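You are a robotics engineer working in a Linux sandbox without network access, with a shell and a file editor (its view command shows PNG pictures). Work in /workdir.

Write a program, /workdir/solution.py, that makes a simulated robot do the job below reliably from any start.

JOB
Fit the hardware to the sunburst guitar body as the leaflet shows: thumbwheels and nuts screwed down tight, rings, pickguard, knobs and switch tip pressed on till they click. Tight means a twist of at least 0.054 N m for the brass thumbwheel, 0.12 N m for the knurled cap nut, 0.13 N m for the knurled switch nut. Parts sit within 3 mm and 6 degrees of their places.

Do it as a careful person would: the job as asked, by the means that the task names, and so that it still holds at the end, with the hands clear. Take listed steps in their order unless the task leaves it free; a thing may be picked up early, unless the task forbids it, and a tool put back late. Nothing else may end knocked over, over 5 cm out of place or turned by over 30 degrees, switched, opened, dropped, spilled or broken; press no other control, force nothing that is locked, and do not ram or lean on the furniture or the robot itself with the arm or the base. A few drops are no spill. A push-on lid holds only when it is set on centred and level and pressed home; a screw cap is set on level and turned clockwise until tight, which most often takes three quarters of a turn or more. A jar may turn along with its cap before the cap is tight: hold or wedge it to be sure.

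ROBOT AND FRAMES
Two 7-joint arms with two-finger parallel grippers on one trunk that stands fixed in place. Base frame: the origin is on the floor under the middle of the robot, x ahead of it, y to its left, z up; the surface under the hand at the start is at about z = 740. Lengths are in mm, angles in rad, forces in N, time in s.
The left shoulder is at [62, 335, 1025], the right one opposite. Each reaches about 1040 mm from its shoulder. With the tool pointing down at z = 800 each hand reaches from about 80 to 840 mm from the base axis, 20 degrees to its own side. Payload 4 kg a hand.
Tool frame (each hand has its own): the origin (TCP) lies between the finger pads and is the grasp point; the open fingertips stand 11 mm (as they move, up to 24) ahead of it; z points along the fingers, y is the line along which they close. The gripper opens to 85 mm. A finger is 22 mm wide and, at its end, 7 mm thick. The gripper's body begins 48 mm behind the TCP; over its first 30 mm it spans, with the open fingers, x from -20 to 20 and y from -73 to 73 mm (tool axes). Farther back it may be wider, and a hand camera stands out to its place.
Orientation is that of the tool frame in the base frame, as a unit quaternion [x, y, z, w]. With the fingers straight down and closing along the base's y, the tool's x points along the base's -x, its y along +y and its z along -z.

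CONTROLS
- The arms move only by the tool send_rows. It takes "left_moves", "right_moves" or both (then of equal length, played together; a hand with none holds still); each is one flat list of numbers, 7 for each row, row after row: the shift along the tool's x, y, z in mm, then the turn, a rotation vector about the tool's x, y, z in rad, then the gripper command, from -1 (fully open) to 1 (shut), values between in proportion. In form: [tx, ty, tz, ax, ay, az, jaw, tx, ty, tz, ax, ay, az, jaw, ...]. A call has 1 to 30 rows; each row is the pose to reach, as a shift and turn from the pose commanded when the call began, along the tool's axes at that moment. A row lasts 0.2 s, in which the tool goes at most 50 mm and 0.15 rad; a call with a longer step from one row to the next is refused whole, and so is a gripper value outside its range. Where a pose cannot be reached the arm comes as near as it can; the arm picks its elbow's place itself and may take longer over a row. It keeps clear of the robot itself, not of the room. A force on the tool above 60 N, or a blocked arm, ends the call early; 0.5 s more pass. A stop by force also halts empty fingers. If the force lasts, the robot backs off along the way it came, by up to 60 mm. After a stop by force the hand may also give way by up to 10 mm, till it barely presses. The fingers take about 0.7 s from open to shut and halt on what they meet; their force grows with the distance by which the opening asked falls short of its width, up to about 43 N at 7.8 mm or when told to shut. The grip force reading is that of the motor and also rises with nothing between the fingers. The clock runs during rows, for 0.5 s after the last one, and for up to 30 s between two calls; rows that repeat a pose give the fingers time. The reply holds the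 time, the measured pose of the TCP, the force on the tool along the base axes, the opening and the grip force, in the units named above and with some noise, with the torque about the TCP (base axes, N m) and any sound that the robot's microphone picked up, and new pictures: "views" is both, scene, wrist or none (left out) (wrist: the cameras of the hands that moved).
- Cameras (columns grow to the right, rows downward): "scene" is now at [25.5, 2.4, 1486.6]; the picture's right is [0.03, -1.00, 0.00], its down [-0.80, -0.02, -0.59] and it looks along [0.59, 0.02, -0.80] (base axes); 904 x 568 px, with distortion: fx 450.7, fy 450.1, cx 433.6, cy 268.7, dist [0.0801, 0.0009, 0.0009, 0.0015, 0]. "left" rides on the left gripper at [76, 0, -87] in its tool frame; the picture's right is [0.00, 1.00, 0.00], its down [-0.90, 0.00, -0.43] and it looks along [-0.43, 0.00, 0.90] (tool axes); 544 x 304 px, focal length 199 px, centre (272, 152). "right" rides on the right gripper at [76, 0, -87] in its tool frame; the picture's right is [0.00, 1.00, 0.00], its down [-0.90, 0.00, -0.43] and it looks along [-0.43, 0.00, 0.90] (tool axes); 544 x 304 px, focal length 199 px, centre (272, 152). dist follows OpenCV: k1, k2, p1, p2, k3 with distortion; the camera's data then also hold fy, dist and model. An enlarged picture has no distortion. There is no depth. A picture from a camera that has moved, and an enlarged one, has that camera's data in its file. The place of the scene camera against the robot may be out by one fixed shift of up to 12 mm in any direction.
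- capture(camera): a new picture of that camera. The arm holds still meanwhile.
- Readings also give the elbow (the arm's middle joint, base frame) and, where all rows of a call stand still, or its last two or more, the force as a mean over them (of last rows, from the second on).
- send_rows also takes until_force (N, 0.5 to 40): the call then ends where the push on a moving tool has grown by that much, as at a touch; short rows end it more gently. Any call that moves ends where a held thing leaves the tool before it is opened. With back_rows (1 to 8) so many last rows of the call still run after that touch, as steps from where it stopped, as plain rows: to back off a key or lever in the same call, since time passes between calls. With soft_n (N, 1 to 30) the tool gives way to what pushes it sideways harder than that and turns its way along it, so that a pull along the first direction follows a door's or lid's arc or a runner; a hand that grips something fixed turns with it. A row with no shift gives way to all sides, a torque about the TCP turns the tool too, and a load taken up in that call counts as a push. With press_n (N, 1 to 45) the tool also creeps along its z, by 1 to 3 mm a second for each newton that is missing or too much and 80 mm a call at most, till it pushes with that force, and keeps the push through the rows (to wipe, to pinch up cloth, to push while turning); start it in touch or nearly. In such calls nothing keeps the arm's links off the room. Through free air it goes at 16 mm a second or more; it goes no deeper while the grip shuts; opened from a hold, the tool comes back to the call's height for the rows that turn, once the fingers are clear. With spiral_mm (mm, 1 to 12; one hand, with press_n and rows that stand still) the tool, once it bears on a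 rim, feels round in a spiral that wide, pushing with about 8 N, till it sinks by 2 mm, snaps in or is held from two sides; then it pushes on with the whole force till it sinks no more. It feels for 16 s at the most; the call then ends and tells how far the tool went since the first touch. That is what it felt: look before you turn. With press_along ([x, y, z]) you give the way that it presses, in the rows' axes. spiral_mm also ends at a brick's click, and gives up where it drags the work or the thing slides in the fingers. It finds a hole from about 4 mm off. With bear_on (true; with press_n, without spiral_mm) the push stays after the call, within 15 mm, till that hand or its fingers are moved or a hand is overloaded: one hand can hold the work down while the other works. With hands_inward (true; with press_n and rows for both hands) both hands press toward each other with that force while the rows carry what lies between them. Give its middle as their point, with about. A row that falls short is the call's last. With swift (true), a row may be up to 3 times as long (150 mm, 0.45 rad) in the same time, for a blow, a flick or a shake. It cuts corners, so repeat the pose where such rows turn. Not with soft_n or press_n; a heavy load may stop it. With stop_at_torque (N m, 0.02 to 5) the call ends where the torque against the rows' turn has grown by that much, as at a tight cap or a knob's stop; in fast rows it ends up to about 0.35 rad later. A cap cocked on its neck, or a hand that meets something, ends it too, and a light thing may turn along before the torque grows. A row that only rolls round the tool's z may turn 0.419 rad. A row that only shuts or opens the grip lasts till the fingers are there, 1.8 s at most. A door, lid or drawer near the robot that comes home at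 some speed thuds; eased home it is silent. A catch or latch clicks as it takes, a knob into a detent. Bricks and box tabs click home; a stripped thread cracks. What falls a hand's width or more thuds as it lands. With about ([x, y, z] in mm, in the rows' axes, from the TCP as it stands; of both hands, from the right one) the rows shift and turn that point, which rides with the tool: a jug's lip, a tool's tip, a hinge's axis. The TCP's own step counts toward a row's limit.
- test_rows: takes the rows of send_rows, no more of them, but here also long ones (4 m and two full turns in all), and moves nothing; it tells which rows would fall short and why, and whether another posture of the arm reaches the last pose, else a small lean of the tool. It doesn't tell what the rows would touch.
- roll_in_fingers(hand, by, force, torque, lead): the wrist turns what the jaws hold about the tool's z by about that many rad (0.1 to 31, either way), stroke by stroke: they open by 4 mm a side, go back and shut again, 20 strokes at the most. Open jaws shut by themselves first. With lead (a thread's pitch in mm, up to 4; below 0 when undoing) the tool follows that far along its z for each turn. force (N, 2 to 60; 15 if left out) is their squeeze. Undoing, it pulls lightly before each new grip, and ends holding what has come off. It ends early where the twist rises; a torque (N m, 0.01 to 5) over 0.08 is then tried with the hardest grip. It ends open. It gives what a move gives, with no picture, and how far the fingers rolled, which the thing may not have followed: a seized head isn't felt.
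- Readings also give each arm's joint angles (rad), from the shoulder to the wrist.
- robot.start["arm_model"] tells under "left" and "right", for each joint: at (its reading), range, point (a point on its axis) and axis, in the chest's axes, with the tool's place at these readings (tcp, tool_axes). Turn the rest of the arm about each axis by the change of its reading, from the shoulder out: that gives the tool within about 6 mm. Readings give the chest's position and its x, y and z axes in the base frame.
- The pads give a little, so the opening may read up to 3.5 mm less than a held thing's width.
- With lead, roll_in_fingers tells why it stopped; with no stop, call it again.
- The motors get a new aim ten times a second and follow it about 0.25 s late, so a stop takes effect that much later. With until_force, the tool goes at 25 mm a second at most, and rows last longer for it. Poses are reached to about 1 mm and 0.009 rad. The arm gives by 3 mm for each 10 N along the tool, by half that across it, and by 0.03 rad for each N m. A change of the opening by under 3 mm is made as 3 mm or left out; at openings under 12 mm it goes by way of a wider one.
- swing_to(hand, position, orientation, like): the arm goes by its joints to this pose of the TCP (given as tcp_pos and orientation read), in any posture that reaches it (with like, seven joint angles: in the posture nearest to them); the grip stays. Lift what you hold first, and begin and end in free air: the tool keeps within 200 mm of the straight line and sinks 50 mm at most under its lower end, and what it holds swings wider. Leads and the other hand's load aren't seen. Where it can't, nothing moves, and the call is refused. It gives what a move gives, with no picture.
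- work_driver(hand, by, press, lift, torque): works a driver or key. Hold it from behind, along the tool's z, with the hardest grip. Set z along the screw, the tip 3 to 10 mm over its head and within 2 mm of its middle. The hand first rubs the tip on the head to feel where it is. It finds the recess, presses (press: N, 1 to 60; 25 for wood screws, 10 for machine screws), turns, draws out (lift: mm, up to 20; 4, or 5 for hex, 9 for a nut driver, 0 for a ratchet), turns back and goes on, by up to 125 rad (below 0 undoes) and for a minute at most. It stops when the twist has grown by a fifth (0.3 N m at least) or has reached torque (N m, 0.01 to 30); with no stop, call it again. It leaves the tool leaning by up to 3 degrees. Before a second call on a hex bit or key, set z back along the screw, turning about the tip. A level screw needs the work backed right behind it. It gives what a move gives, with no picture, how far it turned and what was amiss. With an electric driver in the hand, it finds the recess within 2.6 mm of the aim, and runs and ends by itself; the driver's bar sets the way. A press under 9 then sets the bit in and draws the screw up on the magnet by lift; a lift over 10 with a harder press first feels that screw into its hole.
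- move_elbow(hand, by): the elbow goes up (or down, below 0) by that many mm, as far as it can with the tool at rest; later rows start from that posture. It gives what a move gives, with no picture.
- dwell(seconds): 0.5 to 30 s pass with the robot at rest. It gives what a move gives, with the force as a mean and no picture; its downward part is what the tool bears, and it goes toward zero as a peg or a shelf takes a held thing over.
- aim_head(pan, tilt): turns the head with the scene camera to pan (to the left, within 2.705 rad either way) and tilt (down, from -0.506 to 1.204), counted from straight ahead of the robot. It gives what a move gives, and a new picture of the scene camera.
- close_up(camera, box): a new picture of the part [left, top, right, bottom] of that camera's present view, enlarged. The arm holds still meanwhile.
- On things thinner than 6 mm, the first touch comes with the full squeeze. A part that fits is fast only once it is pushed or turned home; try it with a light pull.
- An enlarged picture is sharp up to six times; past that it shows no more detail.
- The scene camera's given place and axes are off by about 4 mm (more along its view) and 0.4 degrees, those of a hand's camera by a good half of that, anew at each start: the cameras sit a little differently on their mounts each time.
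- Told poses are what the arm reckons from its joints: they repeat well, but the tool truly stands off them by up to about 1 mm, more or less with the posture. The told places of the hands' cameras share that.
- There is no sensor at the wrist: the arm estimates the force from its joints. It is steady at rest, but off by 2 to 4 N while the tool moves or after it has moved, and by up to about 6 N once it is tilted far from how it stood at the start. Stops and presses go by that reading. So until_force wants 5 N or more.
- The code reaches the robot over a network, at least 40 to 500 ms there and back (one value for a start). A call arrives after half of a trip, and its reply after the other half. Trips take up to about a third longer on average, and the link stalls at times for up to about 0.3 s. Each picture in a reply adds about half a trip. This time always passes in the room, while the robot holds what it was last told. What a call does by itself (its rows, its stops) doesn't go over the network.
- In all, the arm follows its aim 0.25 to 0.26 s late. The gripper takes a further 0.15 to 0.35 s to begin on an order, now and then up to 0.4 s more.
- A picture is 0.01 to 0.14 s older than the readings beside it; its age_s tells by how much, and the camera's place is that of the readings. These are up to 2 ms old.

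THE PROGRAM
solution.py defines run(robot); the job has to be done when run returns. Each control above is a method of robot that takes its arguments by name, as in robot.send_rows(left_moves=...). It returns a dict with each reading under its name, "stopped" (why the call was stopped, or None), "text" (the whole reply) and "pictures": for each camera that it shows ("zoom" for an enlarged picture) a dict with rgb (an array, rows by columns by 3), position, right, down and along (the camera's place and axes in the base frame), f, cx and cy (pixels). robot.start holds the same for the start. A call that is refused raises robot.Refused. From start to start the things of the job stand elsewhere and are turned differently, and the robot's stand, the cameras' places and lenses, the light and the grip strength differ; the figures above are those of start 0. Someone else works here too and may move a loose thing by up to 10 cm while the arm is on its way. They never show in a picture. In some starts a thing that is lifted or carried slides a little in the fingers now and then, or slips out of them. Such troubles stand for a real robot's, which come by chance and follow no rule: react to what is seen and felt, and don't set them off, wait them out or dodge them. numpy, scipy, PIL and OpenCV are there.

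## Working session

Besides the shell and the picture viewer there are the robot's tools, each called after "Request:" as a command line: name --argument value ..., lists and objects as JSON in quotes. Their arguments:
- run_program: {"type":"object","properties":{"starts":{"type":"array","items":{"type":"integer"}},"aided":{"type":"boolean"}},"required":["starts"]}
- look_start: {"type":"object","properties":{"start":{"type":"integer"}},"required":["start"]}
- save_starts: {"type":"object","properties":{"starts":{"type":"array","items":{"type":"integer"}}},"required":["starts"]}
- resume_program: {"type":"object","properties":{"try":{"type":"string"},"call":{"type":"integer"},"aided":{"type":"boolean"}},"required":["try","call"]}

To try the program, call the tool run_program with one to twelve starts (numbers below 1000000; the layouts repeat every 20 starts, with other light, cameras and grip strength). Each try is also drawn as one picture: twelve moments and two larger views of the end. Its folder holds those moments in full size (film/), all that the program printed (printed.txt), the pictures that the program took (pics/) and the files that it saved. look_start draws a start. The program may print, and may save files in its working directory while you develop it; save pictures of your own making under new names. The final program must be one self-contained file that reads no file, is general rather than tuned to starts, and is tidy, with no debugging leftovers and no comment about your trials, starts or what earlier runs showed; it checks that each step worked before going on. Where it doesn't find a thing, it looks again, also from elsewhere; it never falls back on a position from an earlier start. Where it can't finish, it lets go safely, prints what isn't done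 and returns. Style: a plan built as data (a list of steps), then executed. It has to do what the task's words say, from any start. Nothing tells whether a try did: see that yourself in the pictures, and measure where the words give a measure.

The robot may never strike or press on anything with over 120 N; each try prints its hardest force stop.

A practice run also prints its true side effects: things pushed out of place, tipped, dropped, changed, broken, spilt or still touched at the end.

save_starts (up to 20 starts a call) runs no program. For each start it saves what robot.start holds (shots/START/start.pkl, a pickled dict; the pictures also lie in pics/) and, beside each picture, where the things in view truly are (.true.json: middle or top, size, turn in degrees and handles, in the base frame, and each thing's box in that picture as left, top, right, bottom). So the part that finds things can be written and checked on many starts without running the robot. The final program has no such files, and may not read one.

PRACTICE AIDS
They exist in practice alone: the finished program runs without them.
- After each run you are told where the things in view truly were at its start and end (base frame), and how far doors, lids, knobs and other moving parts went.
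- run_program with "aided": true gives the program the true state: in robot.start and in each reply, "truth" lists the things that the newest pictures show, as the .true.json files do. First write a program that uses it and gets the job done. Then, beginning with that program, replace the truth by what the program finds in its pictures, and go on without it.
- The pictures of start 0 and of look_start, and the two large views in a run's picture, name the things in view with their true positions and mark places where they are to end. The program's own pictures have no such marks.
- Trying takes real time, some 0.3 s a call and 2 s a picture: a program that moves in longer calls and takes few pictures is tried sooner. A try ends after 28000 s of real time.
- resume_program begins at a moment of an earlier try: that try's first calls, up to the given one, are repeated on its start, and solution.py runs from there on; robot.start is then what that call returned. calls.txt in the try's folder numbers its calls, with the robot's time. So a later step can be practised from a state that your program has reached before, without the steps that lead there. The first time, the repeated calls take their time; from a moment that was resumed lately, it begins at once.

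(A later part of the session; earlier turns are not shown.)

```bash
cd /workdir/dev; cat src/00_head.py src/10_view.py src/20_fit.py src/30_parts.py
```

```text
"""Fit the hardware to the guitar body in the leaflet's order.

PLAN lists the steps as data, and Job carries them out one by one. For each step it finds the part with the scene
camera, measures it with a hand camera, picks it up, lines it up with its seat by sight, and screws or presses it home.
A step counts as done once the part is seen in its place and has resisted a twist or clicked, as its kind asks.

Lengths are in mm and angles in rad; a pose is a 4 x 4 matrix. Shapes are those of the parts and of the furniture;
where the body and the parts lie is taken from the pictures.
"""
import re
from collections import Counter, namedtuple
from functools import lru_cache
from itertools import product, takewhile

import cv2
import numpy as np
from scipy.optimize import least_squares
from scipy.spatial.transform import Rotation

UP = np.array([0.0, 0.0, 1.0])
TABLE = 740.0


# ---------------------------------------------------------------- geometry

def unit(v):
    v = np.asarray(v, float)
    return v / (np.linalg.norm(v, axis=-1, keepdims=True) + 1e-12)


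def dot(a, b):
    return (a * b).sum(-1)


def square(v, axis):
    """The direction nearest to v that is square to the axis."""
    return unit(v - axis * dot(v, axis)[..., None])


def frame(shift=(0, 0, 0), turn=(0, 0, 0)):
    """A 4 x 4 pose from a shift and a rotation vector."""
    pose = np.eye(4)
    pose[:3, :3] = cv2.Rodrigues(np.array(turn, float))[0]
    pose[:3, 3] = shift
    return pose


def spin(angle):
    return frame(turn=(0, 0, angle))


def moved(pose, shift):
    return frame(shift) @ pose


def carry(pose, points):
    return np.asarray(points, float) @ pose[:3, :3].T + pose[:3, 3]


def inverse(pose):
    return np.linalg.inv(pose)


def turn_of(pose):
    return Rotation.from_matrix(pose[:3, :3]).as_rotvec()


def tilt_of(pose):
    return float(np.arccos(np.clip(pose[2, 2], -1, 1)))


def levelled(pose, height):
    """The pose stood level at a height."""
    return frame((*pose[:2, 3], height), (0, 0, np.arctan2(pose[1, 0], pose[0, 0])))


def gap(a, b):
    """Distance and angle between two poses."""
    return np.linalg.norm(a[:3, 3] - b[:3, 3]), np.linalg.norm(turn_of(inverse(a) @ b))


def toward(a, b, share):
    """The pose that share of the way from a to b."""
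    step = inverse(a) @ b
    return a @ frame(share * step[:3, 3], share * turn_of(step))


def hull(points):
    """The convex outline of points as seen from above."""
    return cv2.convexHull(points[:, :2].astype(np.float32))[:, 0]


POINT_DOWN = frame(turn=(np.pi, 0, 0))


# ---------------------------------------------------------------- pictures

CAMERA_AT = (76.0, 0.0, -87.0)
EDGE_BINS = 8


class View:
    """A picture with its camera; tool and mount refine the place of a hand camera."""

    def __init__(self, picture, tool=None, mount=np.eye(4)):
        self.rgb = picture["rgb"]
        self.f = picture["f"]
        self.centre = np.array([picture["cx"], picture["cy"]]) - 0.5
        axes = np.array([picture[k] for k in ("right", "down", "along")]).T
        origin = picture["position"] if tool is None else carry(tool, CAMERA_AT)
        self.told = frame(origin, Rotation.from_matrix(axes).as_rotvec())
        self.camera = self.told @ mount
        self.smooth = cv2.GaussianBlur(20 * np.sqrt(self.rgb.astype(np.float32) + 8), (0, 0), 0.8)

    def pixels(self, seen):
        """Pixels of points that are given in the camera's axes."""
        return seen[..., :2] / np.maximum(seen[..., 2:], 1.0) * self.f + self.centre

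    def project(self, points):
        return self.pixels(carry(inverse(self.camera), points))

    def box_round(self, seen, margin):
        """The part of the picture that holds points, given in the camera's axes, with a margin in mm."""
        size = np.array(self.rgb.shape[1::-1])
        corners = np.vstack([self.pixels(seen + (k * margin, k * margin, 0)) for k in (-1, 1)])
        low, high = np.clip([corners.min(0), corners.max(0)], 0, size)
        half = np.maximum(high - low, size / 6) / 2
        middle = np.clip((low + high) / 2, half, size - half)
        return [int(round(v)) for v in (*(middle - half), *(middle + half))]

    def covers(self, pixels, margin=3):
        return ((pixels > margin) & (pixels < np.array(self.rgb.shape[1::-1]) - 1 - margin)).all(-1)

    def sample(self, image, pixels):
        return cv2.remap(image, pixels.astype(np.float32), None, cv2.INTER_LINEAR, borderMode=cv2.BORDER_REPLICATE)

    def nearest_edges(self, pixels, normals, reach):
        """For each pixel, the offset along its normal to the likeliest edge, and that edge's weight."""
        offsets = np.arange(-reach - 1, reach + 1.01, 0.5)
        line = pixels[:, None] + offsets[:, None] * normals[:, None]
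        along = normals[:, None, ::-1] * [1, -1]
        colours = sum(self.sample(self.smooth, line + k * along) for k in (-1.5, 0, 1.5)) / 3
        slope = np.linalg.norm(colours[:, 2:] - colours[:, :-2], axis=2)
        before, here, after = slope[:, :-2], slope[:, 1:-1], slope[:, 2:]
        peaks = here * (here >= before) * (here > after)
        offsets = offsets[2:-2]
        best = np.arange(len(pixels)), (np.sqrt(peaks) * np.exp(-(offsets / reach) ** 2)).argmax(1)
        bend = np.minimum(before[best] - 2 * here[best] + after[best], -1e-6)
        offset = offsets[best[1]] + np.clip(0.25 * (before[best] - after[best]) / bend, -0.5, 0.5)
        return offset, peaks[best] ** 2 / (peaks[best] ** 2 + 25) * self.covers(pixels)

    def edge_maps(self, scale):
        """Edge strength of the shrunk picture, one map for each direction of the normal."""
        small = cv2.resize(self.smooth, None, fx=scale, fy=scale, interpolation=cv2.INTER_AREA)
        gx, gy = (cv2.Sobel(small, cv2.CV_32F, dx, 1 - dx) / 8 for dx in (1, 0))
        total = np.sqrt((gx ** 2 + gy ** 2).sum(2)) + 1e-3
        maps = []
        for angle in np.arange(EDGE_BINS) * np.pi / EDGE_BINS:
            slope = np.linalg.norm(gx * np.cos(angle) + gy * np.sin(angle), axis=2)
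            maps.append(cv2.GaussianBlur((slope / total) ** 6 * slope / (slope + 6), (0, 0), 1.0))
        return np.array(maps, np.float32)


# ---------------------------------------------------------------- edge models
# A model is an array of edge samples: point, tangent, the normals of the two faces
# that meet there, and a flag for a mere limb of a round face.

def rim(core, spacing, step):
    """Feet on a convex core outline with their outward normals, and which of them lie on a bend."""
    core = np.array(core, float)
    if len(core) == 1:
        angles = np.arange(0, 2 * np.pi - 1e-6, step / 2)
        return np.repeat(core, len(angles), 0), angles, np.full(len(angles), step / 2)
    samples = []
    for a, b, c in zip(core, np.roll(core, -1, 0), np.roll(core, -2, 0)):
        out, onward = (np.arctan2(-v[0], v[1]) for v in (b - a, c - b))
        count = max(1, round(np.linalg.norm(b - a) / spacing))
        samples += [(*(a + (b - a) * (i + 0.5) / count), out, 0) for i in range(count)]
        bend = (onward - out) % (2 * np.pi)
        count = max(1, round(bend / step / 2))
        samples += [(*b, out + bend * (i + 0.5) / count, bend / count) for i in range(count)]
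    samples = np.array(samples)
    return samples[:, :2], samples[:, 2], samples[:, 3]


def swept(core, profile, spacing=3.0, step=np.pi / 12):
    """Edges of the solid whose section at each (radius, height) is the core grown by that radius.

    The profile runs with the solid on its left; its first and last points only give the end faces.
    """
    feet, angles, bends = rim(core, spacing, step)
    profile = np.array(profile, float)
    runs = unit(np.diff(profile, axis=0))

    def lifted(r, z, turn=0.0):
        return np.c_[r * np.cos(angles + turn), r * np.sin(angles + turn), np.full(len(angles), z)]

    base, edges = np.c_[feet, np.zeros(len(feet))], []
    for i in range(1, len(profile) - 1):
        faces = [lifted(dz, -dr) for dr, dz in runs[i - 1:i + 1]]
        edges.append(np.c_[base + lifted(*profile[i]), lifted(1, 0, np.pi / 2), faces[0], faces[1], 0 * angles])
        if i < len(profile) - 2:
            (dr, dz), count = runs[i], int(np.linalg.norm(profile[i + 1] - profile[i]) / spacing * 2)
            for k in (np.arange(count) + 0.5) / max(count, 1):
                point = base + lifted(*(profile[i] + k * (profile[i + 1] - profile[i])))
                sides = [lifted(dz, -dr, turn) for turn in (-bends / 2, bends / 2)]
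                edges.append(np.c_[point, lifted(dr, dz), sides[0], sides[1], 1 + 0 * angles][bends > 0])
    return np.vstack(edges)


def marking(core, radius, z, facing=1, spacing=3.0, step=np.pi / 4):
    """The outline of a hole or patch on a face that looks up (1) or down (-1)."""
    edges = swept(core, [(radius + 1, z), (radius, z), (radius - 1, z)], spacing, step)
    edges[:, [8, 11]] = facing
    return edges


def box(x, y):
    return [(x, -y), (x, y), (-x, y), (-x, -y)]


def posed_edges(edges, pose):
    vectors = edges[:, 3:12].reshape(-1, 3) @ pose[:3, :3].T
    return np.c_[carry(pose, edges[:, :3]), vectors.reshape(-1, 9), edges[:, 12]]


def in_sight(edges, seen):
    """The edge samples that show when the model stands at pose seen in a camera's axes."""
    to_eye = inverse(seen)[:3, 3] - edges[:, :3]
    first, second = ((edges[:, i:i + 3] * to_eye).sum(1) > 0 for i in (6, 9))
    return edges[np.where(edges[:, 12] > 0, first != second, first | second)]


def drawn(edges, seen, view):
    """Pixels of edge samples and their normals in the picture."""
    pixels = view.pixels(carry(seen, edges[:, :3]))
    along = unit(view.pixels(carry(seen, edges[:, :3] + 0.1 * edges[:, 3:6])) - pixels)
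    return pixels, along[:, ::-1] * [-1, 1]


# ---------------------------------------------------------------- fitting models to pictures

def refine(edges, views, stand, spread, reaches=(8, 5, 3, 2, 2)):
    """Fit the numbers x that lay the model on the pictures' edges.

    stand(x) gives the model's pose in each view's camera axes; x is expected within spread of zero.
    Returns x and the share of the model's edges that the pictures bear out.
    """
    spread = np.array(spread, float)
    x = np.zeros(len(spread))
    for reach in reaches:
        found = []
        for view, seen in zip(views, stand(x)):
            shown = in_sight(edges, seen)
            pixels, normals = drawn(shown, seen, view)
            inside = view.covers(pixels)
            if inside.sum() < 10:
                return x, 0.0
            pixels, normals = pixels[inside], normals[inside]
            offsets, weights = view.nearest_edges(pixels, normals, reach)
            found.append((shown[inside, :3], pixels + offsets[:, None] * normals, normals, weights))

        def misses(at):
            return np.concatenate([((view.pixels(carry(seen, points)) - goals) * across).sum(1)
                                   for view, seen, (points, goals, across, _) in zip(views, stand(at), found)])

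        weights, miss = np.concatenate([f[3] for f in found]), misses(x)
        slopes = np.array([misses(x + 1e-3 * change) - miss for change in np.diag(spread)]).T * 1e3
        step = np.zeros(len(x))
        for _ in range(5):
            trust = weights / (1 + ((miss + slopes @ step) / max(0.6, reach / 4)) ** 2)
            normal = slopes.T @ (slopes * trust[:, None]) + 4 * np.eye(len(x))
            step = np.linalg.solve(normal, -slopes.T @ (trust * miss) - 4 * x / spread)
        x = x + step * spread
    return x, float(np.mean(weights * np.exp(-((miss + slopes @ step) / 1.5) ** 2)))


def settle(edges, views, pose, spread, reaches=(8, 5, 3, 2, 2)):
    """The pose near the given one, by spread along and about its own axes, that fits best."""
    seen = [inverse(view.camera) @ pose for view in views]
    x, support = refine(edges, views, lambda x: [s @ frame(x[:3], x[3:]) for s in seen], spread, reaches)
    return pose @ frame(x[:3], x[3:]), support


def lattice(reach, step, rises=(0,)):
    """Level shifts within reach, at each of the rises."""
    marks = np.arange(-(reach // step), reach // step + 1) * step
    return np.array([(x, y, z) for x in marks for y in marks if np.hypot(x, y) <= reach for z in rises], float)


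def scan(edges, view, poses, shifts, grain):
    """How much edge the picture, seen at about grain mm a pixel, has under each pose with each shift."""
    back = inverse(view.camera)
    depth = np.clip(carry(back @ poses[0], edges[:, :3])[:, 2].mean(), 100, None)
    scale = min(1.0, depth / view.f / grain)
    maps = np.pad(view.edge_maps(scale), ((0, 0), (1, 1), (0, 0)))
    rows, stack = maps.shape[1], np.vstack(maps)
    steps = (shifts @ back[:3, :3].T).T.astype(np.float32)[:, None]
    cx, cy = ((view.centre + 0.5) * scale - 0.5).astype(np.float32)
    scores = np.zeros((len(poses), len(shifts)))
    for i, pose in enumerate(poses):
        shown = in_sight(edges, back @ pose)
        shown = shown[view.covers(view.pixels(carry(back @ pose, shown[:, :3])))]
        shown = shown[::len(shown) // min(400, max(90, 3000 // len(poses))) + 1]
        if len(shown) >= 10:
            normals = drawn(shown, back @ pose, view)[1]
            bins = np.round(np.arctan2(normals[:, 1], normals[:, 0]) / np.pi * EDGE_BINS) % EDGE_BINS
            x, y, z = carry(back @ pose, shown[:, :3]).T.astype(np.float32)[:, :, None] + steps
            zoom = np.float32(view.f * scale) / z
            down = np.clip(y * zoom + (cy + 1), 0, rows - 1) + (rows * bins[:, None]).astype(np.float32)
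            groups = np.float32(bins // 2 == np.arange(EDGE_BINS // 2)[:, None])
            sums = groups @ cv2.remap(stack, x * zoom + cx, down, cv2.INTER_LINEAR)
            scores[i] = (np.sqrt(sums).sum(0) / np.sqrt(groups.sum(1)).sum()) ** 2
    return scores


def likely_fits(edges, views, poses, shifts, grain, spread, keep):
    """Try the poses with all shifts and settle the most promising. Returns their poses and supports."""
    scores = sum(scan(edges, view, poses, shifts, grain) for view in views)
    starts = [moved(poses[i], shifts[scores[i].argmax()]) for i in np.argsort(-scores.max(1))[:keep]]
    return [settle(edges, views, start, spread) for start in starts]


def search(edges, views, poses, shifts, grain, spread, keep=1):
    return max(likely_fits(edges, views, poses, shifts, grain, spread, keep), key=lambda fit: fit[1])


def all_round_support(edges, views, pose):
    """The support of those edges that run in the least supported direction; a mere straight line has none."""
    angles, weakest = np.arange(6) * np.pi / 6, []
    for view in views:
        seen = inverse(view.camera) @ pose
        pixels, normals = drawn(in_sight(edges, seen), seen, view)
        offsets, weights = view.nearest_edges(pixels, normals, 2)
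        shares = (normals @ [np.cos(angles), np.sin(angles)]) ** 6 + 1e-3
        weakest.append((weights * np.exp(-(offsets / 1.5) ** 2) @ shares / shares.sum(0)).min())
    return float(np.mean(weakest))


# ---------------------------------------------------------------- the hardware

POINT = [(0, 0)]


class Kind:
    """One sort of part. Its frame has the origin in the middle of the underside; a long part lies along y."""

    def __init__(self, name, colour, core, profile, details=(), turns=2):
        self.name, self.colour = name, colour
        self.round = len(core) == 1
        self.yaw = 1e-6 if self.round else 0.05
        self.turns = [spin(angle) for angle in np.linspace(0, 2 * np.pi, 24 if self.round else turns, endpoint=False)]
        ends = [(profile[0][0] - 1, profile[0][1]), *profile, (profile[-1][0] - 1, profile[-1][1])]
        shell = swept(core, ends, 3.0 if self.round else 2.5)
        self.edges = np.vstack([shell, *details])
        self.shell = shell[:, :3]
        self.height = self.edges[:, 2].max()
        self.width = np.ptp(self.shell[np.abs(self.shell[:, 1]) <= 11, 0])
        radii, heights = np.transpose(profile)
        marks = np.linspace(0, heights[-1], 100)
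        self.waist = marks[np.interp(marks, heights, radii) > radii.max() - 0.4][[0, -1]]

    def footprint(self, pose):
        return hull(carry(pose, self.shell))

    def middle(self, pose):
        return carry(pose, (0, 0, self.height / 2))

    def levels(self, pose):
        """The heights of the part's lowest and highest point."""
        heights = carry(pose, self.edges[:, :3])[:, 2]
        return heights.min(), heights.max()


Part = namedtuple("Part", "kind pose")


def bores(places, radius, top=None):
    """The mouths of holes in a part's underside, and in its top if they go through."""
    return [marking([place], radius, z, facing, step=np.pi / 8)
            for place in places for z, facing in ((0, -1), (top, 1)) if z is not None]


SADDLES = [swept(np.add(box(2.15, 3.4), (0, y)), [(0, 9), (0.5, 9), (0.5, 13.2), (0, 13.2)])
           for y in np.linspace(-25.55, 25.55, 6)]
SADDLE_TOPS = [edges[edges[:, 2] > 10.5] for edges in SADDLES]
POLES = [marking([(x, y)], 2.5, 23.7) for x in (-8.55, 8.55) for y in np.linspace(-25.75, 25.75, 6)]
GUARD_CORE = [(16.8, -48.6), (16.7, 67.7), (3.1, 65), (-13.65, 33.7), (-21.25, -50.2), (-1.8, -61.15)]
KNOB = POINT, [(12.45, 0), (12.45, 11.5), (11.5, 14.46)], bores(POINT, 3.3)

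WHEEL = Kind("thumbwheel", "gold", POINT, [(9.1, 0), (9.1, 4)], bores(POINT, 2.77, 4))
TAIL = Kind("tailpiece", "pale", [(0, -41.8), (0, 41.8)], [(9.5, 0), (9.5, 10), (7.47, 12)],
            bores([(0, -41), (0, 41)], 3.35, 12))
BRIDGE = Kind("bridge", "mixed", [(0, -38.2), (0, 38.2)], [(6.4, 0), (6.4, 8.5), (5.9, 9)],
              bores([(0, -37), (0, 37)], 2.75, 9) + SADDLE_TOPS)
CAP = Kind("cap nut", "pale", POINT, [(8.05, 0), (8.05, 10.4), (6.45, 12)], 2 * bores(POINT, 3.7))
PICKUP = Kind("pickup", "dark", box(16, 32), [(3, 0), (3, 22), (1, 23.5)], [marking(box(15, 31.1), 0.5, 23.5)] + POLES)
RING = Kind("pickup ring", "pale", box(20.5, 41.5), [(3, 0), (3, 8)],
            [swept(box(18.25, 34.35), [(2.5, 8), (1.5, 8), (1.5, 0), (2.5, 0)], 2.5)])
GUARD = Kind("pickguard", "dark", GUARD_CORE, [(5.5, 0), (5.5, 3)],
             [marking(GUARD_CORE, 4.2, 3, spacing=2.5), *2 * bores([(3, 46), (-7, -46)], 2.3, 3)], turns=1)
BLACK = Kind("black knob", "dark", *KNOB)
GOLD = Kind("gold knob", "gold", *KNOB)
WASHER = Kind("switch washer", "pale", POINT, [(16.9, 0), (16.9, 1.6)], bores(POINT, 6.31, 1.6))
NUT = Kind("switch nut", "pale", POINT, [(9.05, 0), (9.05, 6)], bores(POINT, 6.3, 6))
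TIP = Kind("switch tip", "amber", POINT, [(4.93, 0), (5.95, 10.3), (5.48, 14.7), (2.97, 16.9)], bores(POINT, 2.2))

PLAINEST_FIRST = [GUARD, RING, PICKUP, TAIL, BRIDGE, WASHER, GOLD, BLACK, WHEEL, NUT, CAP, TIP]
ON_RESTS = [WHEEL, WASHER, NUT, GUARD]
REVERSIBLE = [WHEEL, TAIL, WASHER, NUT, RING]


# ---------------------------------------------------------------- the guitar body
# The body's frame has its origin on the table top midway between the pickup cavities, the tail toward +y.

def post(x, y, *profile):
    """Edges of a pin on the body, from its (radius, height over the body's face) corners."""
    corners = [(r, FACE + z) for r, z in profile]
    return swept([(x, y)], [(corners[0][0] + 1, corners[0][1]), *corners, (0, corners[-1][1])], step=np.pi / 8)


FACE = 45.0
STUDS = [(-41, 151), (41, 151)]
POSTS = [(-37, 101), (37, 101)]
POTS = [(-100.4, 177), (-113, 121), (-98, 65)]
PINS = [(-71, -3), (-81, -95)]
CAVITIES = [(0, 46.9), (0, -46.9)]
HOLLOWS = [*((34.5, 18.5, place) for place in CAVITIES), (27.5, 50, (0, -140))]  # with the neck pocket
CAVITY_DEPTH = 11.0
SWITCH = (85.8, -115)
UPRIGHTS = {
    **{p: post(*p, (6.37, 1.1), (2.99, 1.1), (2.99, 19.3), (2.0, 20.9)) for p in STUDS},
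    **{p: post(*p, (4.41, 0), (4.41, 2.2), (2.5, 2.2), (2.5, 19.2), (1.52, 20.9)) for p in POSTS},
    **{p: post(*p, (2.96, 2.1), (2.96, 11.85), (1.8, 13.1)) for p in POTS},
    **{p: post(*p, (4.37, 0), (4.37, 5.1), (1.98, 5.1), (1.98, 10.8), (1.1, 11.8)) for p in PINS},
    SWITCH: post(*SWITCH, (5.97, 1), (5.97, 9), (3, 9), (3, 15), (1.9, 15), (1.9, 25.1), (1.05, 26)),
}
BODY_EDGES = np.vstack([*UPRIGHTS.values(),
                        *(marking(np.add(box(33.45, 17.57), p), 2, FACE, spacing=1.2) for p in CAVITIES)])
BODY_OUTLINE = [(0, 232), (36, 230), (69, 222), (103, 208), (131, 187), (145, 165), (151, 130), (149, 98), (138, 70),
                (117, 35), (104, 7), (101, -14), (105, -42), (121, -87), (130, -130), (125, -161), (112, -186),
                (96, -194), (81, -187), (61, -165), (41, -156), (27, -161), (-30, -161), (-36, -138), (-52, -129),
                (-94, -134), (-115, -128), (-122, -108), (-119, -77), (-106, -35), (-102, -7), (-108, 21), (-134, 63),
                (-150, 98), (-154, 130), (-146, 165), (-129, 189), (-99, 210), (-62, 224), (-30, 231)]
```

```bash
cd /workdir/dev; cat src/50_survey.py src/60_arm.py
```

```text
# ---------------------------------------------------------------- the bench
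# The bench's frame is that of the body as it lies at first. A chart is a raster over it, with its rows along x.

GRAIN = 1.5
CHART = np.dstack(np.meshgrid(np.arange(-330, 420, GRAIN), np.arange(-780, 660, GRAIN), indexing="ij"))


def area(near, far, right, left):
    return [(near, right), (far, right), (far, left), (near, left)]


BENCH = area(-198, 331, -620, 549)
MAT = area(-163, 164, -210, 260)
BOARDS = [area(-153, 167, 280, 470), area(-153, 167, -410, -230)]  # roughly; they are measured at the start
LEAFLET = area(182, 420, -184, 234)
TRAY = area(25, 331, -780, -517)
BOTTLES = area(148, 190, -780, -550)
CLOTH = area(-250, -10, -780, -565)
WALL = area(340, 420, -780, 660)
ON_MAT, ON_BOARD, ON_REST = 3.0, 8.0, 15.3


def patch(outline, grow=0.0):
    """The cells of a chart that an outline covers when it is grown by so many mm."""
    cells = np.zeros(CHART.shape[:2], np.uint8)
    corners = [np.round((outline - CHART[0, 0])[:, ::-1] / GRAIN * 16).astype(np.int32)]
    cv2.fillPoly(cells, corners, 1, shift=4)
    cv2.polylines(cells, corners, True, 1, max(1, round(2 * grow / GRAIN)), shift=4)
    return cells > 0


def read_chart(chart, points):
    cells = np.clip((points[..., :2] - CHART[0, 0]) / GRAIN + 0.5, 0, np.subtract(chart.shape, 1)).astype(int)
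    return chart[cells[..., 0], cells[..., 1]]


def shifted(outline, pose):
    return outline @ pose[:2, :2].T + pose[:2, 3]


def relief_of(blocks, grow=0.0, body=np.eye(4)):
    """Heights of the furniture, the body and (outline, height, doubt) blocks, each grown by doubt * grow."""
    relief = np.zeros(CHART.shape[:2], np.float32)
    slope = np.clip(3.1 * (CHART[..., 0] - LEAFLET[0][0] + 3 * grow), 0, 300)
    hollows = [shifted(np.add(box(x - grow, y - grow), place), body) for x, y, place in HOLLOWS]
    face = FACE - CAVITY_DEPTH * sum(map(patch, hollows))
    for outline, height, doubt in [(MAT, ON_MAT, 1), (shifted(BODY_OUTLINE, body), face, 2), (LEAFLET, slope, 4),
                                   (CLOTH, 30, 1), (TRAY, 42, 2), (BOTTLES, 100, 3), (WALL, 900, 3), *blocks]:
        relief = np.maximum(relief, patch(outline, doubt * grow) * np.float32(height))
    return relief


FURNITURE = relief_of([(board, ON_BOARD, 0) for board in BOARDS])


# ---------------------------------------------------------------- finding things with the scene camera

def tints(view, stand, height):
    """Charts of redness, blueness and lightness, as a picture shows the level at that height over stand."""
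    pixels = view.project(carry(stand, np.dstack([CHART, np.full(CHART.shape[:2], height)])))
    red, green, blue = np.log(view.sample(view.rgb, pixels) + np.float32(8)).transpose(2, 0, 1)
    return np.dstack([red - green, blue - green, (red + green + blue) / 3]), view.covers(pixels, 0)


def stencil(outline, band, hole=None):
    """Weights that average over an outline, and weights that average over a band round it and over its hole."""
    inner = patch(outline) if hole is None else patch(outline) & ~patch(hole)
    outer = patch(outline, band) & ~cv2.dilate(inner.astype(np.uint8), np.ones((3, 3))).astype(bool)
    reach = int((np.abs(outline).max() + band) / GRAIN) + 2
    window = tuple(slice(int(i) - reach, int(i) + reach + 1) for i in np.round(-CHART[0, 0] / GRAIN))
    return [(cells[window] / cells.sum()).astype(np.float32) for cells in (inner, outer)]


def best_match(inside, outside, stencils):
    """The score, place and stencil number at which inside is high within the stencil and outside low round it."""
    matches = []
    for number, weights in enumerate(stencils):
        within, around = (cv2.matchTemplate(np.pad(chart.astype(np.float32), len(w) // 2), w, cv2.TM_CCORR)
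                          for chart, w in zip((inside, outside), weights))
        score = within - around
        matches.append((score.max(), number, np.unravel_index(score.argmax(), score.shape)))
    score, number, cell = max(matches)
    return score, CHART[cell], number


def spot_body(view):
    """A rough pose of the body: it lies on its cork mat, the one large warm patch on the table."""
    ahead = frame((500, 0, TABLE))
    redness = tints(view, ahead, 10)[0][..., 0]
    warm = np.clip((redness - np.median(redness)) / 0.3, 0, 1)
    headings = np.radians(np.arange(-12, 13, 3))
    mat = np.c_[MAT, np.zeros(4)]
    _, place, number = best_match(warm, warm, [stencil(carry(spin(a), mat)[:, :2], 18) for a in headings])
    return ahead @ frame((*place, 0), (0, 0, headings[number]))


def ramp(chart, low, high):
    return np.clip((chart - low) / (high - low), 0, 1)


def evened(views, stand, height):
    """The tints of the left and the right picture in one chart, relative to the bare table and boards."""
    chart = 0
    for view, half in zip(views, (CHART[..., 1] > 0, CHART[..., 1] <= 0)):
        tint, seen = tints(view, stand, height)
        green, blue = (np.median(tint[patch(BENCH) & (FURNITURE == z) & half & seen], 0) for z in (0, ON_BOARD))
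        chart = chart + (tint - (green + blue) / 2) * half[..., None]
    return chart


def spot_boards(views, stand):
    """The blue boards either side of the mat, as blocks."""
    blue = ramp(evened(views, stand, ON_BOARD)[..., 1], -0.05, 0.05)
    headings, blocks = np.radians(np.arange(-5, 6)), []
    for board in BOARDS:
        outlines = [shifted(board - np.mean(board, 0), spin(heading)) for heading in headings]
        near = blue * patch(board, 140)
        _, place, number = best_match(near, near, [stencil(outline, 12) for outline in outlines])
        blocks.append((outlines[number] + place, ON_BOARD, 1))
    return blocks


def changes(views, earlier, stand, height):
    """How much each cell at that height looks otherwise than it did in the earlier views."""
    change = cv2.blur(evened(views, stand, height) - evened(earlier, stand, height), (3, 3))
    return ramp(np.linalg.norm(change, axis=2), 0.2, 0.4)


def colour_charts(views, stand):
    """How much each cell looks like a thing of any colour or of each colour, and where large things fill it."""
    tint = evened(views, stand, 12)
    red, blue, light = tint.transpose(2, 0, 1)
    bare = ramp(red, 0.12, 0.06) * patch(BENCH)
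    light = light - cv2.blur(light * bare, (61, 61)) / (cv2.blur(bare, (61, 61)) + 1e-3)
    cork = np.median(tint[(FURNITURE == ON_MAT) & (CHART[..., 0] < 0)], 0)
    off_cork = np.linalg.norm((cv2.blur(tint, (3, 3)) - cork) * [1, 1, 0.15], axis=2)
    tinted = ramp(red, 0.06, 0.15)
    gold = tinted * ramp(blue, -0.3, -0.55)
    dark = np.maximum(ramp(light, -0.55, -1.0), tinted * ramp(light, -0.15, -0.45) * ramp(blue, -0.3, -0.15))
    pale = np.maximum(tinted * ramp(light, -0.4, -0.1), ramp(light, 0.25, 0.5)) * ramp(blue, -0.38, -0.22)
    thing = np.max([tinted, dark, pale], 0) * np.maximum(ramp(off_cork, 0.12, 0.24), ~patch(MAT, 6))
    large = ((thing > 0.5) & (FURNITURE != ON_BOARD)) | ~patch(BENCH, 10) | (FURNITURE > 32)
    large = cv2.morphologyEx(large.astype(np.uint8), cv2.MORPH_OPEN, cv2.getStructuringElement(2, (41, 41)))
    colours = {"gold": gold, "amber": gold * ramp(red, 0.35, 0.6), "dark": dark, "pale": pale,
               "mixed": np.maximum(gold, pale)}
    return thing, colours, cv2.dilate(large, np.ones((3, 3))) > 0


def spot_parts(views, earlier, stand, floors, kinds, known):
    """One loose part for each of the kinds, with a rough level pose on the bench.

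    Known holds (part, share) pairs: what shows at such a part's place counts by that share only.
    What has changed since the earlier views counts for more, and on the body itself nothing else counts.
    """
    thing, colours, large = colour_charts(views, stand)
    face = patch(BODY_OUTLINE)
    thing = np.where(face, changes(views, earlier, stand, FACE + 5), thing * ~large)
    novelty = np.where(face, 0.8, 0.6 + 0.4 * changes(views, earlier, stand, 12))

    def in_line(points, height):
        """The points at that height that the camera sees in line with the given ones."""
        camera = carry(inverse(stand), views[int(points[0, 1] <= 0)].camera[:3, 3])
        return (camera + (points - camera) * (height - camera[2]) / (points[:, 2:] - camera[2]))[:, :2]

    def charted(place):
        return FACE + 5 if read_chart(face, place) else 12

    def covered(part):
        return patch(hull(in_line(carry(part.pose, part.kind.edges[:, :3]), charted(part.pose[:3, 3]))), 6)

    past_edge = large & (CHART[..., 0] < BENCH[0][0] + 18)  # a part at the table's front edge goes on there unseen
    clutter, found = 0.35 * thing + 0.15 * (large & ~face), []
    for part, share in known:
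        thing[covered(part)] *= share
    for kind in kinds:
        headings = np.radians(np.arange(0, 360 if kind is GUARD else 180, 30 if kind.round else 7.5))
        smear = [(0, 0, 0)] if kind.colour == "pale" or not kind.round else np.outer((-0.3, 0.3), (kind.height, 0, 0))
        outlines = [hull(carry(spin(heading), np.vstack([kind.shell + s for s in smear]))) for heading in headings]
        stencils = [stencil(outline, 7, 0.8 * outline if kind is RING else None) for outline in outlines]
        inside = thing * (0.4 + 0.6 * np.maximum(colours[kind.colour], face))
        inside = np.where(past_edge, cv2.dilate(inside, np.ones((17, 1))), inside)
        _, place, number = best_match(novelty * inside, novelty * (0.25 * thing + clutter), stencils)
        floor = min(read_chart(floors, place), FACE)
        floor = ON_REST if floor == ON_BOARD and kind in ON_RESTS else floor
        height = floor + kind.height * (0.9 if len(smear) == 1 else 0.5)
        place = in_line(np.array([[*place, charted(place)]]), height)[0]
        found.append(Part(kind, frame((*place, floor), (0, 0, headings[number]))))
        thing[covered(found[-1])] = 0
    return found


# ---------------------------------------------------------------- the gripper's shape

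def fingertips(opening):
    """How far the fingertips stand ahead of the TCP."""
    return np.sqrt(57.5 ** 2 - (opening / 2 - 5.5) ** 2) - 33


def block(*ranges, spacing=25):
    marks = [np.linspace(a, b, int(np.ceil(abs(b - a) / spacing)) + 1) for a, b in ranges]
    return np.stack(np.meshgrid(*marks), -1).reshape(-1, 3)


HOUSING = np.vstack([
    block((-22, 22), (-75, 75), (-48, -73)), block((56, 104), (-32, 32), (-80, -124)),
    block((-58, -34), (-36, 36), (-86, -132)), block((30, 72), (-50, 50), (-132, -168)),
    [(50 * np.cos(a), 50 * np.sin(a), z) for a in np.arange(10) * np.pi / 5 for z in range(-110, -360, -45)]])


@lru_cache(maxsize=None)
def gripper_points(opening, play=0.0):
    """Points on the gripper in its tool frame, with room for each finger to open by play."""
    return np.vstack([HOUSING, [(x, side * (opening / 2 + share * (thick + play)), fingertips(opening) - back)
                                for back, thick in ((0, 7.5), (6, 13), (20, 13), (39, 32)) for side in (-1, 1)
                                for share in (0, 0.33, 0.67, 1) for x in np.linspace(-11, 11, 5)]])


def lifted(tools, height):
    """Tool poses drawn back upward, in the plane of the pads."""
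    tools = np.array(tools)
    tools[..., :3, 3] += height * square(UP, tools[..., :3, 1])
    return tools


def clearance(poses, points, relief):
    """How far the points stay above the relief at each of the poses, given in the bench's frame."""
    poses = np.asarray(poses, np.float32)
    spots = points.astype(np.float32) @ np.swapaxes(poses[..., :3, :3], -1, -2) + poses[..., None, :3, 3]
    return (spots[..., 2] - read_chart(relief, spots)).min(-1)


# ---------------------------------------------------------------- the arms

class Trouble(Exception):
    """Something went otherwise than planned."""


UPPER_ARM, FOREARM, HAND = 421.0, 314.0, 310.0
SPANS = np.array([270.0, 720.0])
ROLL = 2.6
WIDE_OPEN = 85.0
EASY_POSTURE = (-0.5, 0.16, 0.0, 1.67, 0.0, 1.31)

Load = namedtuple("Load", "kind pose width")


class Link:
    """The robot, with its latest readings and the sounds heard so far."""

    def __init__(self, robot):
        self.robot, self.state, self.sounds = robot, robot.start, []

    def call(self, control, **arguments):
        try:
            reply = getattr(self.robot, control)(**arguments)
        except self.robot.Refused as refusal:
            raise Trouble(f"{control} was refused: {refusal}") from refusal
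        self.state = {**self.state, **reply}
        self.sounds += re.findall(r"heard: (.*)", reply["text"])
        return reply

    def close_up(self, camera, box):
        return self.call("close_up", camera=camera, box=box)["pictures"]["zoom"]


class Arm:
    """One arm with its gripper and camera. Its roll is the last joint's angle, zero with the camera outward."""

    def __init__(self, link, name):
        self.link, self.name = link, name
        self.side = 1 if name == "left" else -1
        self.model = link.state["arm_model"][name]
        self.shoulder = np.add(link.state["chest position"], self.model["point"][1])
        self.lens = View(link.state["pictures"][name], self.pose)
        self.eye = inverse(self.pose) @ self.lens.told
        self.mount = np.eye(4)
        self.opening = WIDE_OPEN
        self.load = None

    def reading(self, key):
        return self.link.state[f"{self.name}_{key}"]

    @property
    def pose(self):
        return frame(self.reading("tcp_pos"), Rotation.from_quat(self.reading("orientation")).as_rotvec())

    @property
    def roll_now(self):
        joint = -self.side * self.reading("joint angles")[6]
        return joint + (self.roll(self.pose) - joint + np.pi) % (2 * np.pi) - np.pi

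    def reckon(self, joints):
        """The tool's pose at these joint angles."""
        pose = np.r_[np.c_[np.transpose(self.model["tool_axes"]), self.model["tcp"]], [[0, 0, 0, 1]]]
        changes = np.subtract(joints, self.model["at"])[:, None] * self.model["axis"]
        for point, change in zip(np.array(self.model["point"])[::-1], changes[::-1]):
            pose = frame(point, change) @ moved(pose, -point)
        return moved(pose, self.link.state["chest position"])

    def forearm(self, position, axis):
        """The span from shoulder to wrist, and the way the forearm points with the elbow up."""
        out = position - HAND * axis - self.shoulder
        span = np.linalg.norm(out, axis=-1)
        cos = np.clip((span ** 2 + FOREARM ** 2 - UPPER_ARM ** 2) / (2 * span * FOREARM), -1, 1)[..., None]
        return span, cos * unit(out) - np.sqrt(1 - cos ** 2) * square(UP, unit(out))

    def roll(self, poses):
        x, axis = poses[..., :3, 0], poses[..., :3, 2]
        ahead = square(self.forearm(poses[..., :3, 3], axis)[1], axis)
        return np.arctan2(dot(np.cross(x, ahead), axis), dot(x, ahead))

    def strain(self, poses):
        """How awkward tool poses are for this arm; infinite beyond its joints' range or near the other shoulder."""
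        position, axis, roll = poses[..., :3, 3], poses[..., :3, 2], self.roll(poses)
        span, forearm = self.forearm(position, axis)
        wrist = position - HAND * axis
        usable = ((span > SPANS[0] - 1) & (span < SPANS[1] + 1) & (np.abs(roll) < ROLL)
                  & (dot(forearm, axis) > -0.35) & (dot(axis, square(-UP, forearm)) > 0.2)
                  & ((wrist[..., 0] > 185) | (self.side * wrist[..., 1] > -200)))
        lean = np.arccos(np.clip(-axis[..., 2], -1, 1))
        cost = (0.6 * lean + 0.35 * lean ** 2 + 6.5 * np.maximum(lean - 0.92, 0) + np.maximum(span - 690, 0) / 200
                + 0.015 * np.abs(roll - self.roll_now))
        return np.where(usable, cost, np.inf)

    def posed(self, position, roll, axis=-UP):
        """The tool's pose at a position, pointing as nearly along the axis as the arm's span allows."""
        out = position - self.shoulder
        far = np.linalg.norm(out)
        limits = np.arccos(np.clip((far ** 2 + HAND ** 2 - SPANS ** 2) / (2 * far * HAND), -1, 1))
        angle = np.clip(np.arccos(dot(axis, out) / far), *limits)
        axis = np.cos(angle) * unit(out) + np.sin(angle) * square(axis, unit(out))
        ahead = square(self.forearm(position, axis)[1], axis)
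        x = np.cos(roll) * ahead + np.sin(roll) * np.cross(ahead, axis)
        return np.r_[np.c_[x, np.cross(axis, x), axis, position], [[0, 0, 0, 1]]]

    def eased(self, pose):
        return self.posed(pose[:3, 3], np.clip(self.roll(pose), -ROLL - 0.2, ROLL + 0.2), pose[:3, 2])

    def path(self, stops):
        """Poses a row apart along straight lines through the stops."""
        poses, last = [self.pose], np.r_[self.pose[:3, 3], self.pose[:3, 2], self.roll_now]
        for stop in stops:
            first, last = last, np.r_[stop[:3, 3], stop[:3, 2], self.roll(stop)]
            fine = poses[-1:] + [self.posed(w[:3], w[6], unit(w[3:6])) for w in np.linspace(first, last, 25)[1:]]
            rows = np.r_[0, np.cumsum([max(d / 42, t / 0.13, 1e-6) for d, t in map(gap, fine, fine[1:])])]
            marks = np.interp(np.linspace(0, rows[-1], int(rows[-1]) + 2)[1:-1], rows, range(len(fine)))
            poses += [toward(fine[int(mark)], fine[int(mark) + 1], mark % 1) for mark in marks] + fine[-1:]
        return poses[1:]

    def send(self, steps, **options):
        """Play rows of (shift, turn) in the tool's axes. Tells whether a harmless stop ended them early.

        A seventh number in a row sets the fingers' opening from there on.
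        """
        rows = []
        for step in steps:
            self.opening = step[6] if len(step) > 6 else self.opening
            rows += [float(v) for v in (*step[:6], 1 - 2 * self.opening / WIDE_OPEN)]
        stopped = self.link.call("send_rows", **{f"{self.name}_moves": rows}, **options)["stopped"]
        lost_touch = "left the tool" in (stopped or "")
        if self.load and (lost_touch or self.reading("gripper_width") < self.load.width - 6):
            name, self.load = self.load.kind.name, None
            raise Trouble(f"the {name} slipped from the fingers")
        if stopped and not options and not lost_touch:
            raise Trouble(stopped)
        return bool(stopped)

    def play(self, poses, **options):
        return self.send([(*step[:3, 3], *turn_of(step)) for step in inverse(self.pose) @ np.array(poses)], **options)

    def follow(self, poses):
        """Go along a path through free air and come to rest at its end."""
        poses = poses + poses[-1:] * 2
        for first in range(0, len(poses), 23):
            leg = poses[first:first + 23]
            self.play(leg)
            if gap(self.pose, leg[-1])[0] > 15:
                raise Trouble(f"the {self.name} arm fell short")

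    def line(self, goal, pace, **options):
        """Go straight to a pose near by, at about pace mm a row."""
        distance, angle = gap(self.pose, goal)
        count = min(28, int(max(distance / pace, angle / 0.06)) + 1)
        step = inverse(self.pose) @ goal
        shares = np.r_[np.arange(1, count + 1) / count, 1, 1]
        return self.send(shares[:, None] * np.r_[step[:3, 3], turn_of(step)], **options)

    def creep_to(self, goal, rises):
        """Come down to just over a pose in stages, taking out most of the joints' sideways error at each."""
        self.line(moved(goal, rises[0] * UP), 10)
        for rise in rises[1:]:
            error = (self.pose - goal)[:3, 3] * [1, 1, 0]
            self.line(moved(goal, rise * UP + 0.35 * error), 3)

    def rise(self, height):
        goal = self.eased(lifted(self.pose, height))
        if self.line(goal, 8):
            self.line(goal, 8)

    def swing(self, joints):
        pose = self.reckon(joints)
        self.link.call("swing_to", hand=self.name, position=pose[:3, 3].tolist(), like=joints.tolist(),
                       orientation=Rotation.from_matrix(pose[:3, :3]).as_quat().tolist())

    def pulls_free(self):
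        """Try with a light pull whether what the hand holds comes along."""
        start = self.pose
        return not self.line(moved(start, 14 * UP), 2.5, until_force=12) or gap(self.pose, start)[0] > 8

    def jaws(self, opening):
        self.send([(0, 0, 0, 0, 0, 0, opening)])

    def picture(self, points, margin):
        """A close-up of the points from the hand's camera."""
        box = self.lens.box_round(carry(inverse(self.pose @ self.eye), points), margin)
        picture = self.link.close_up(self.name, box)
        return View(picture, self.pose, self.mount)
```

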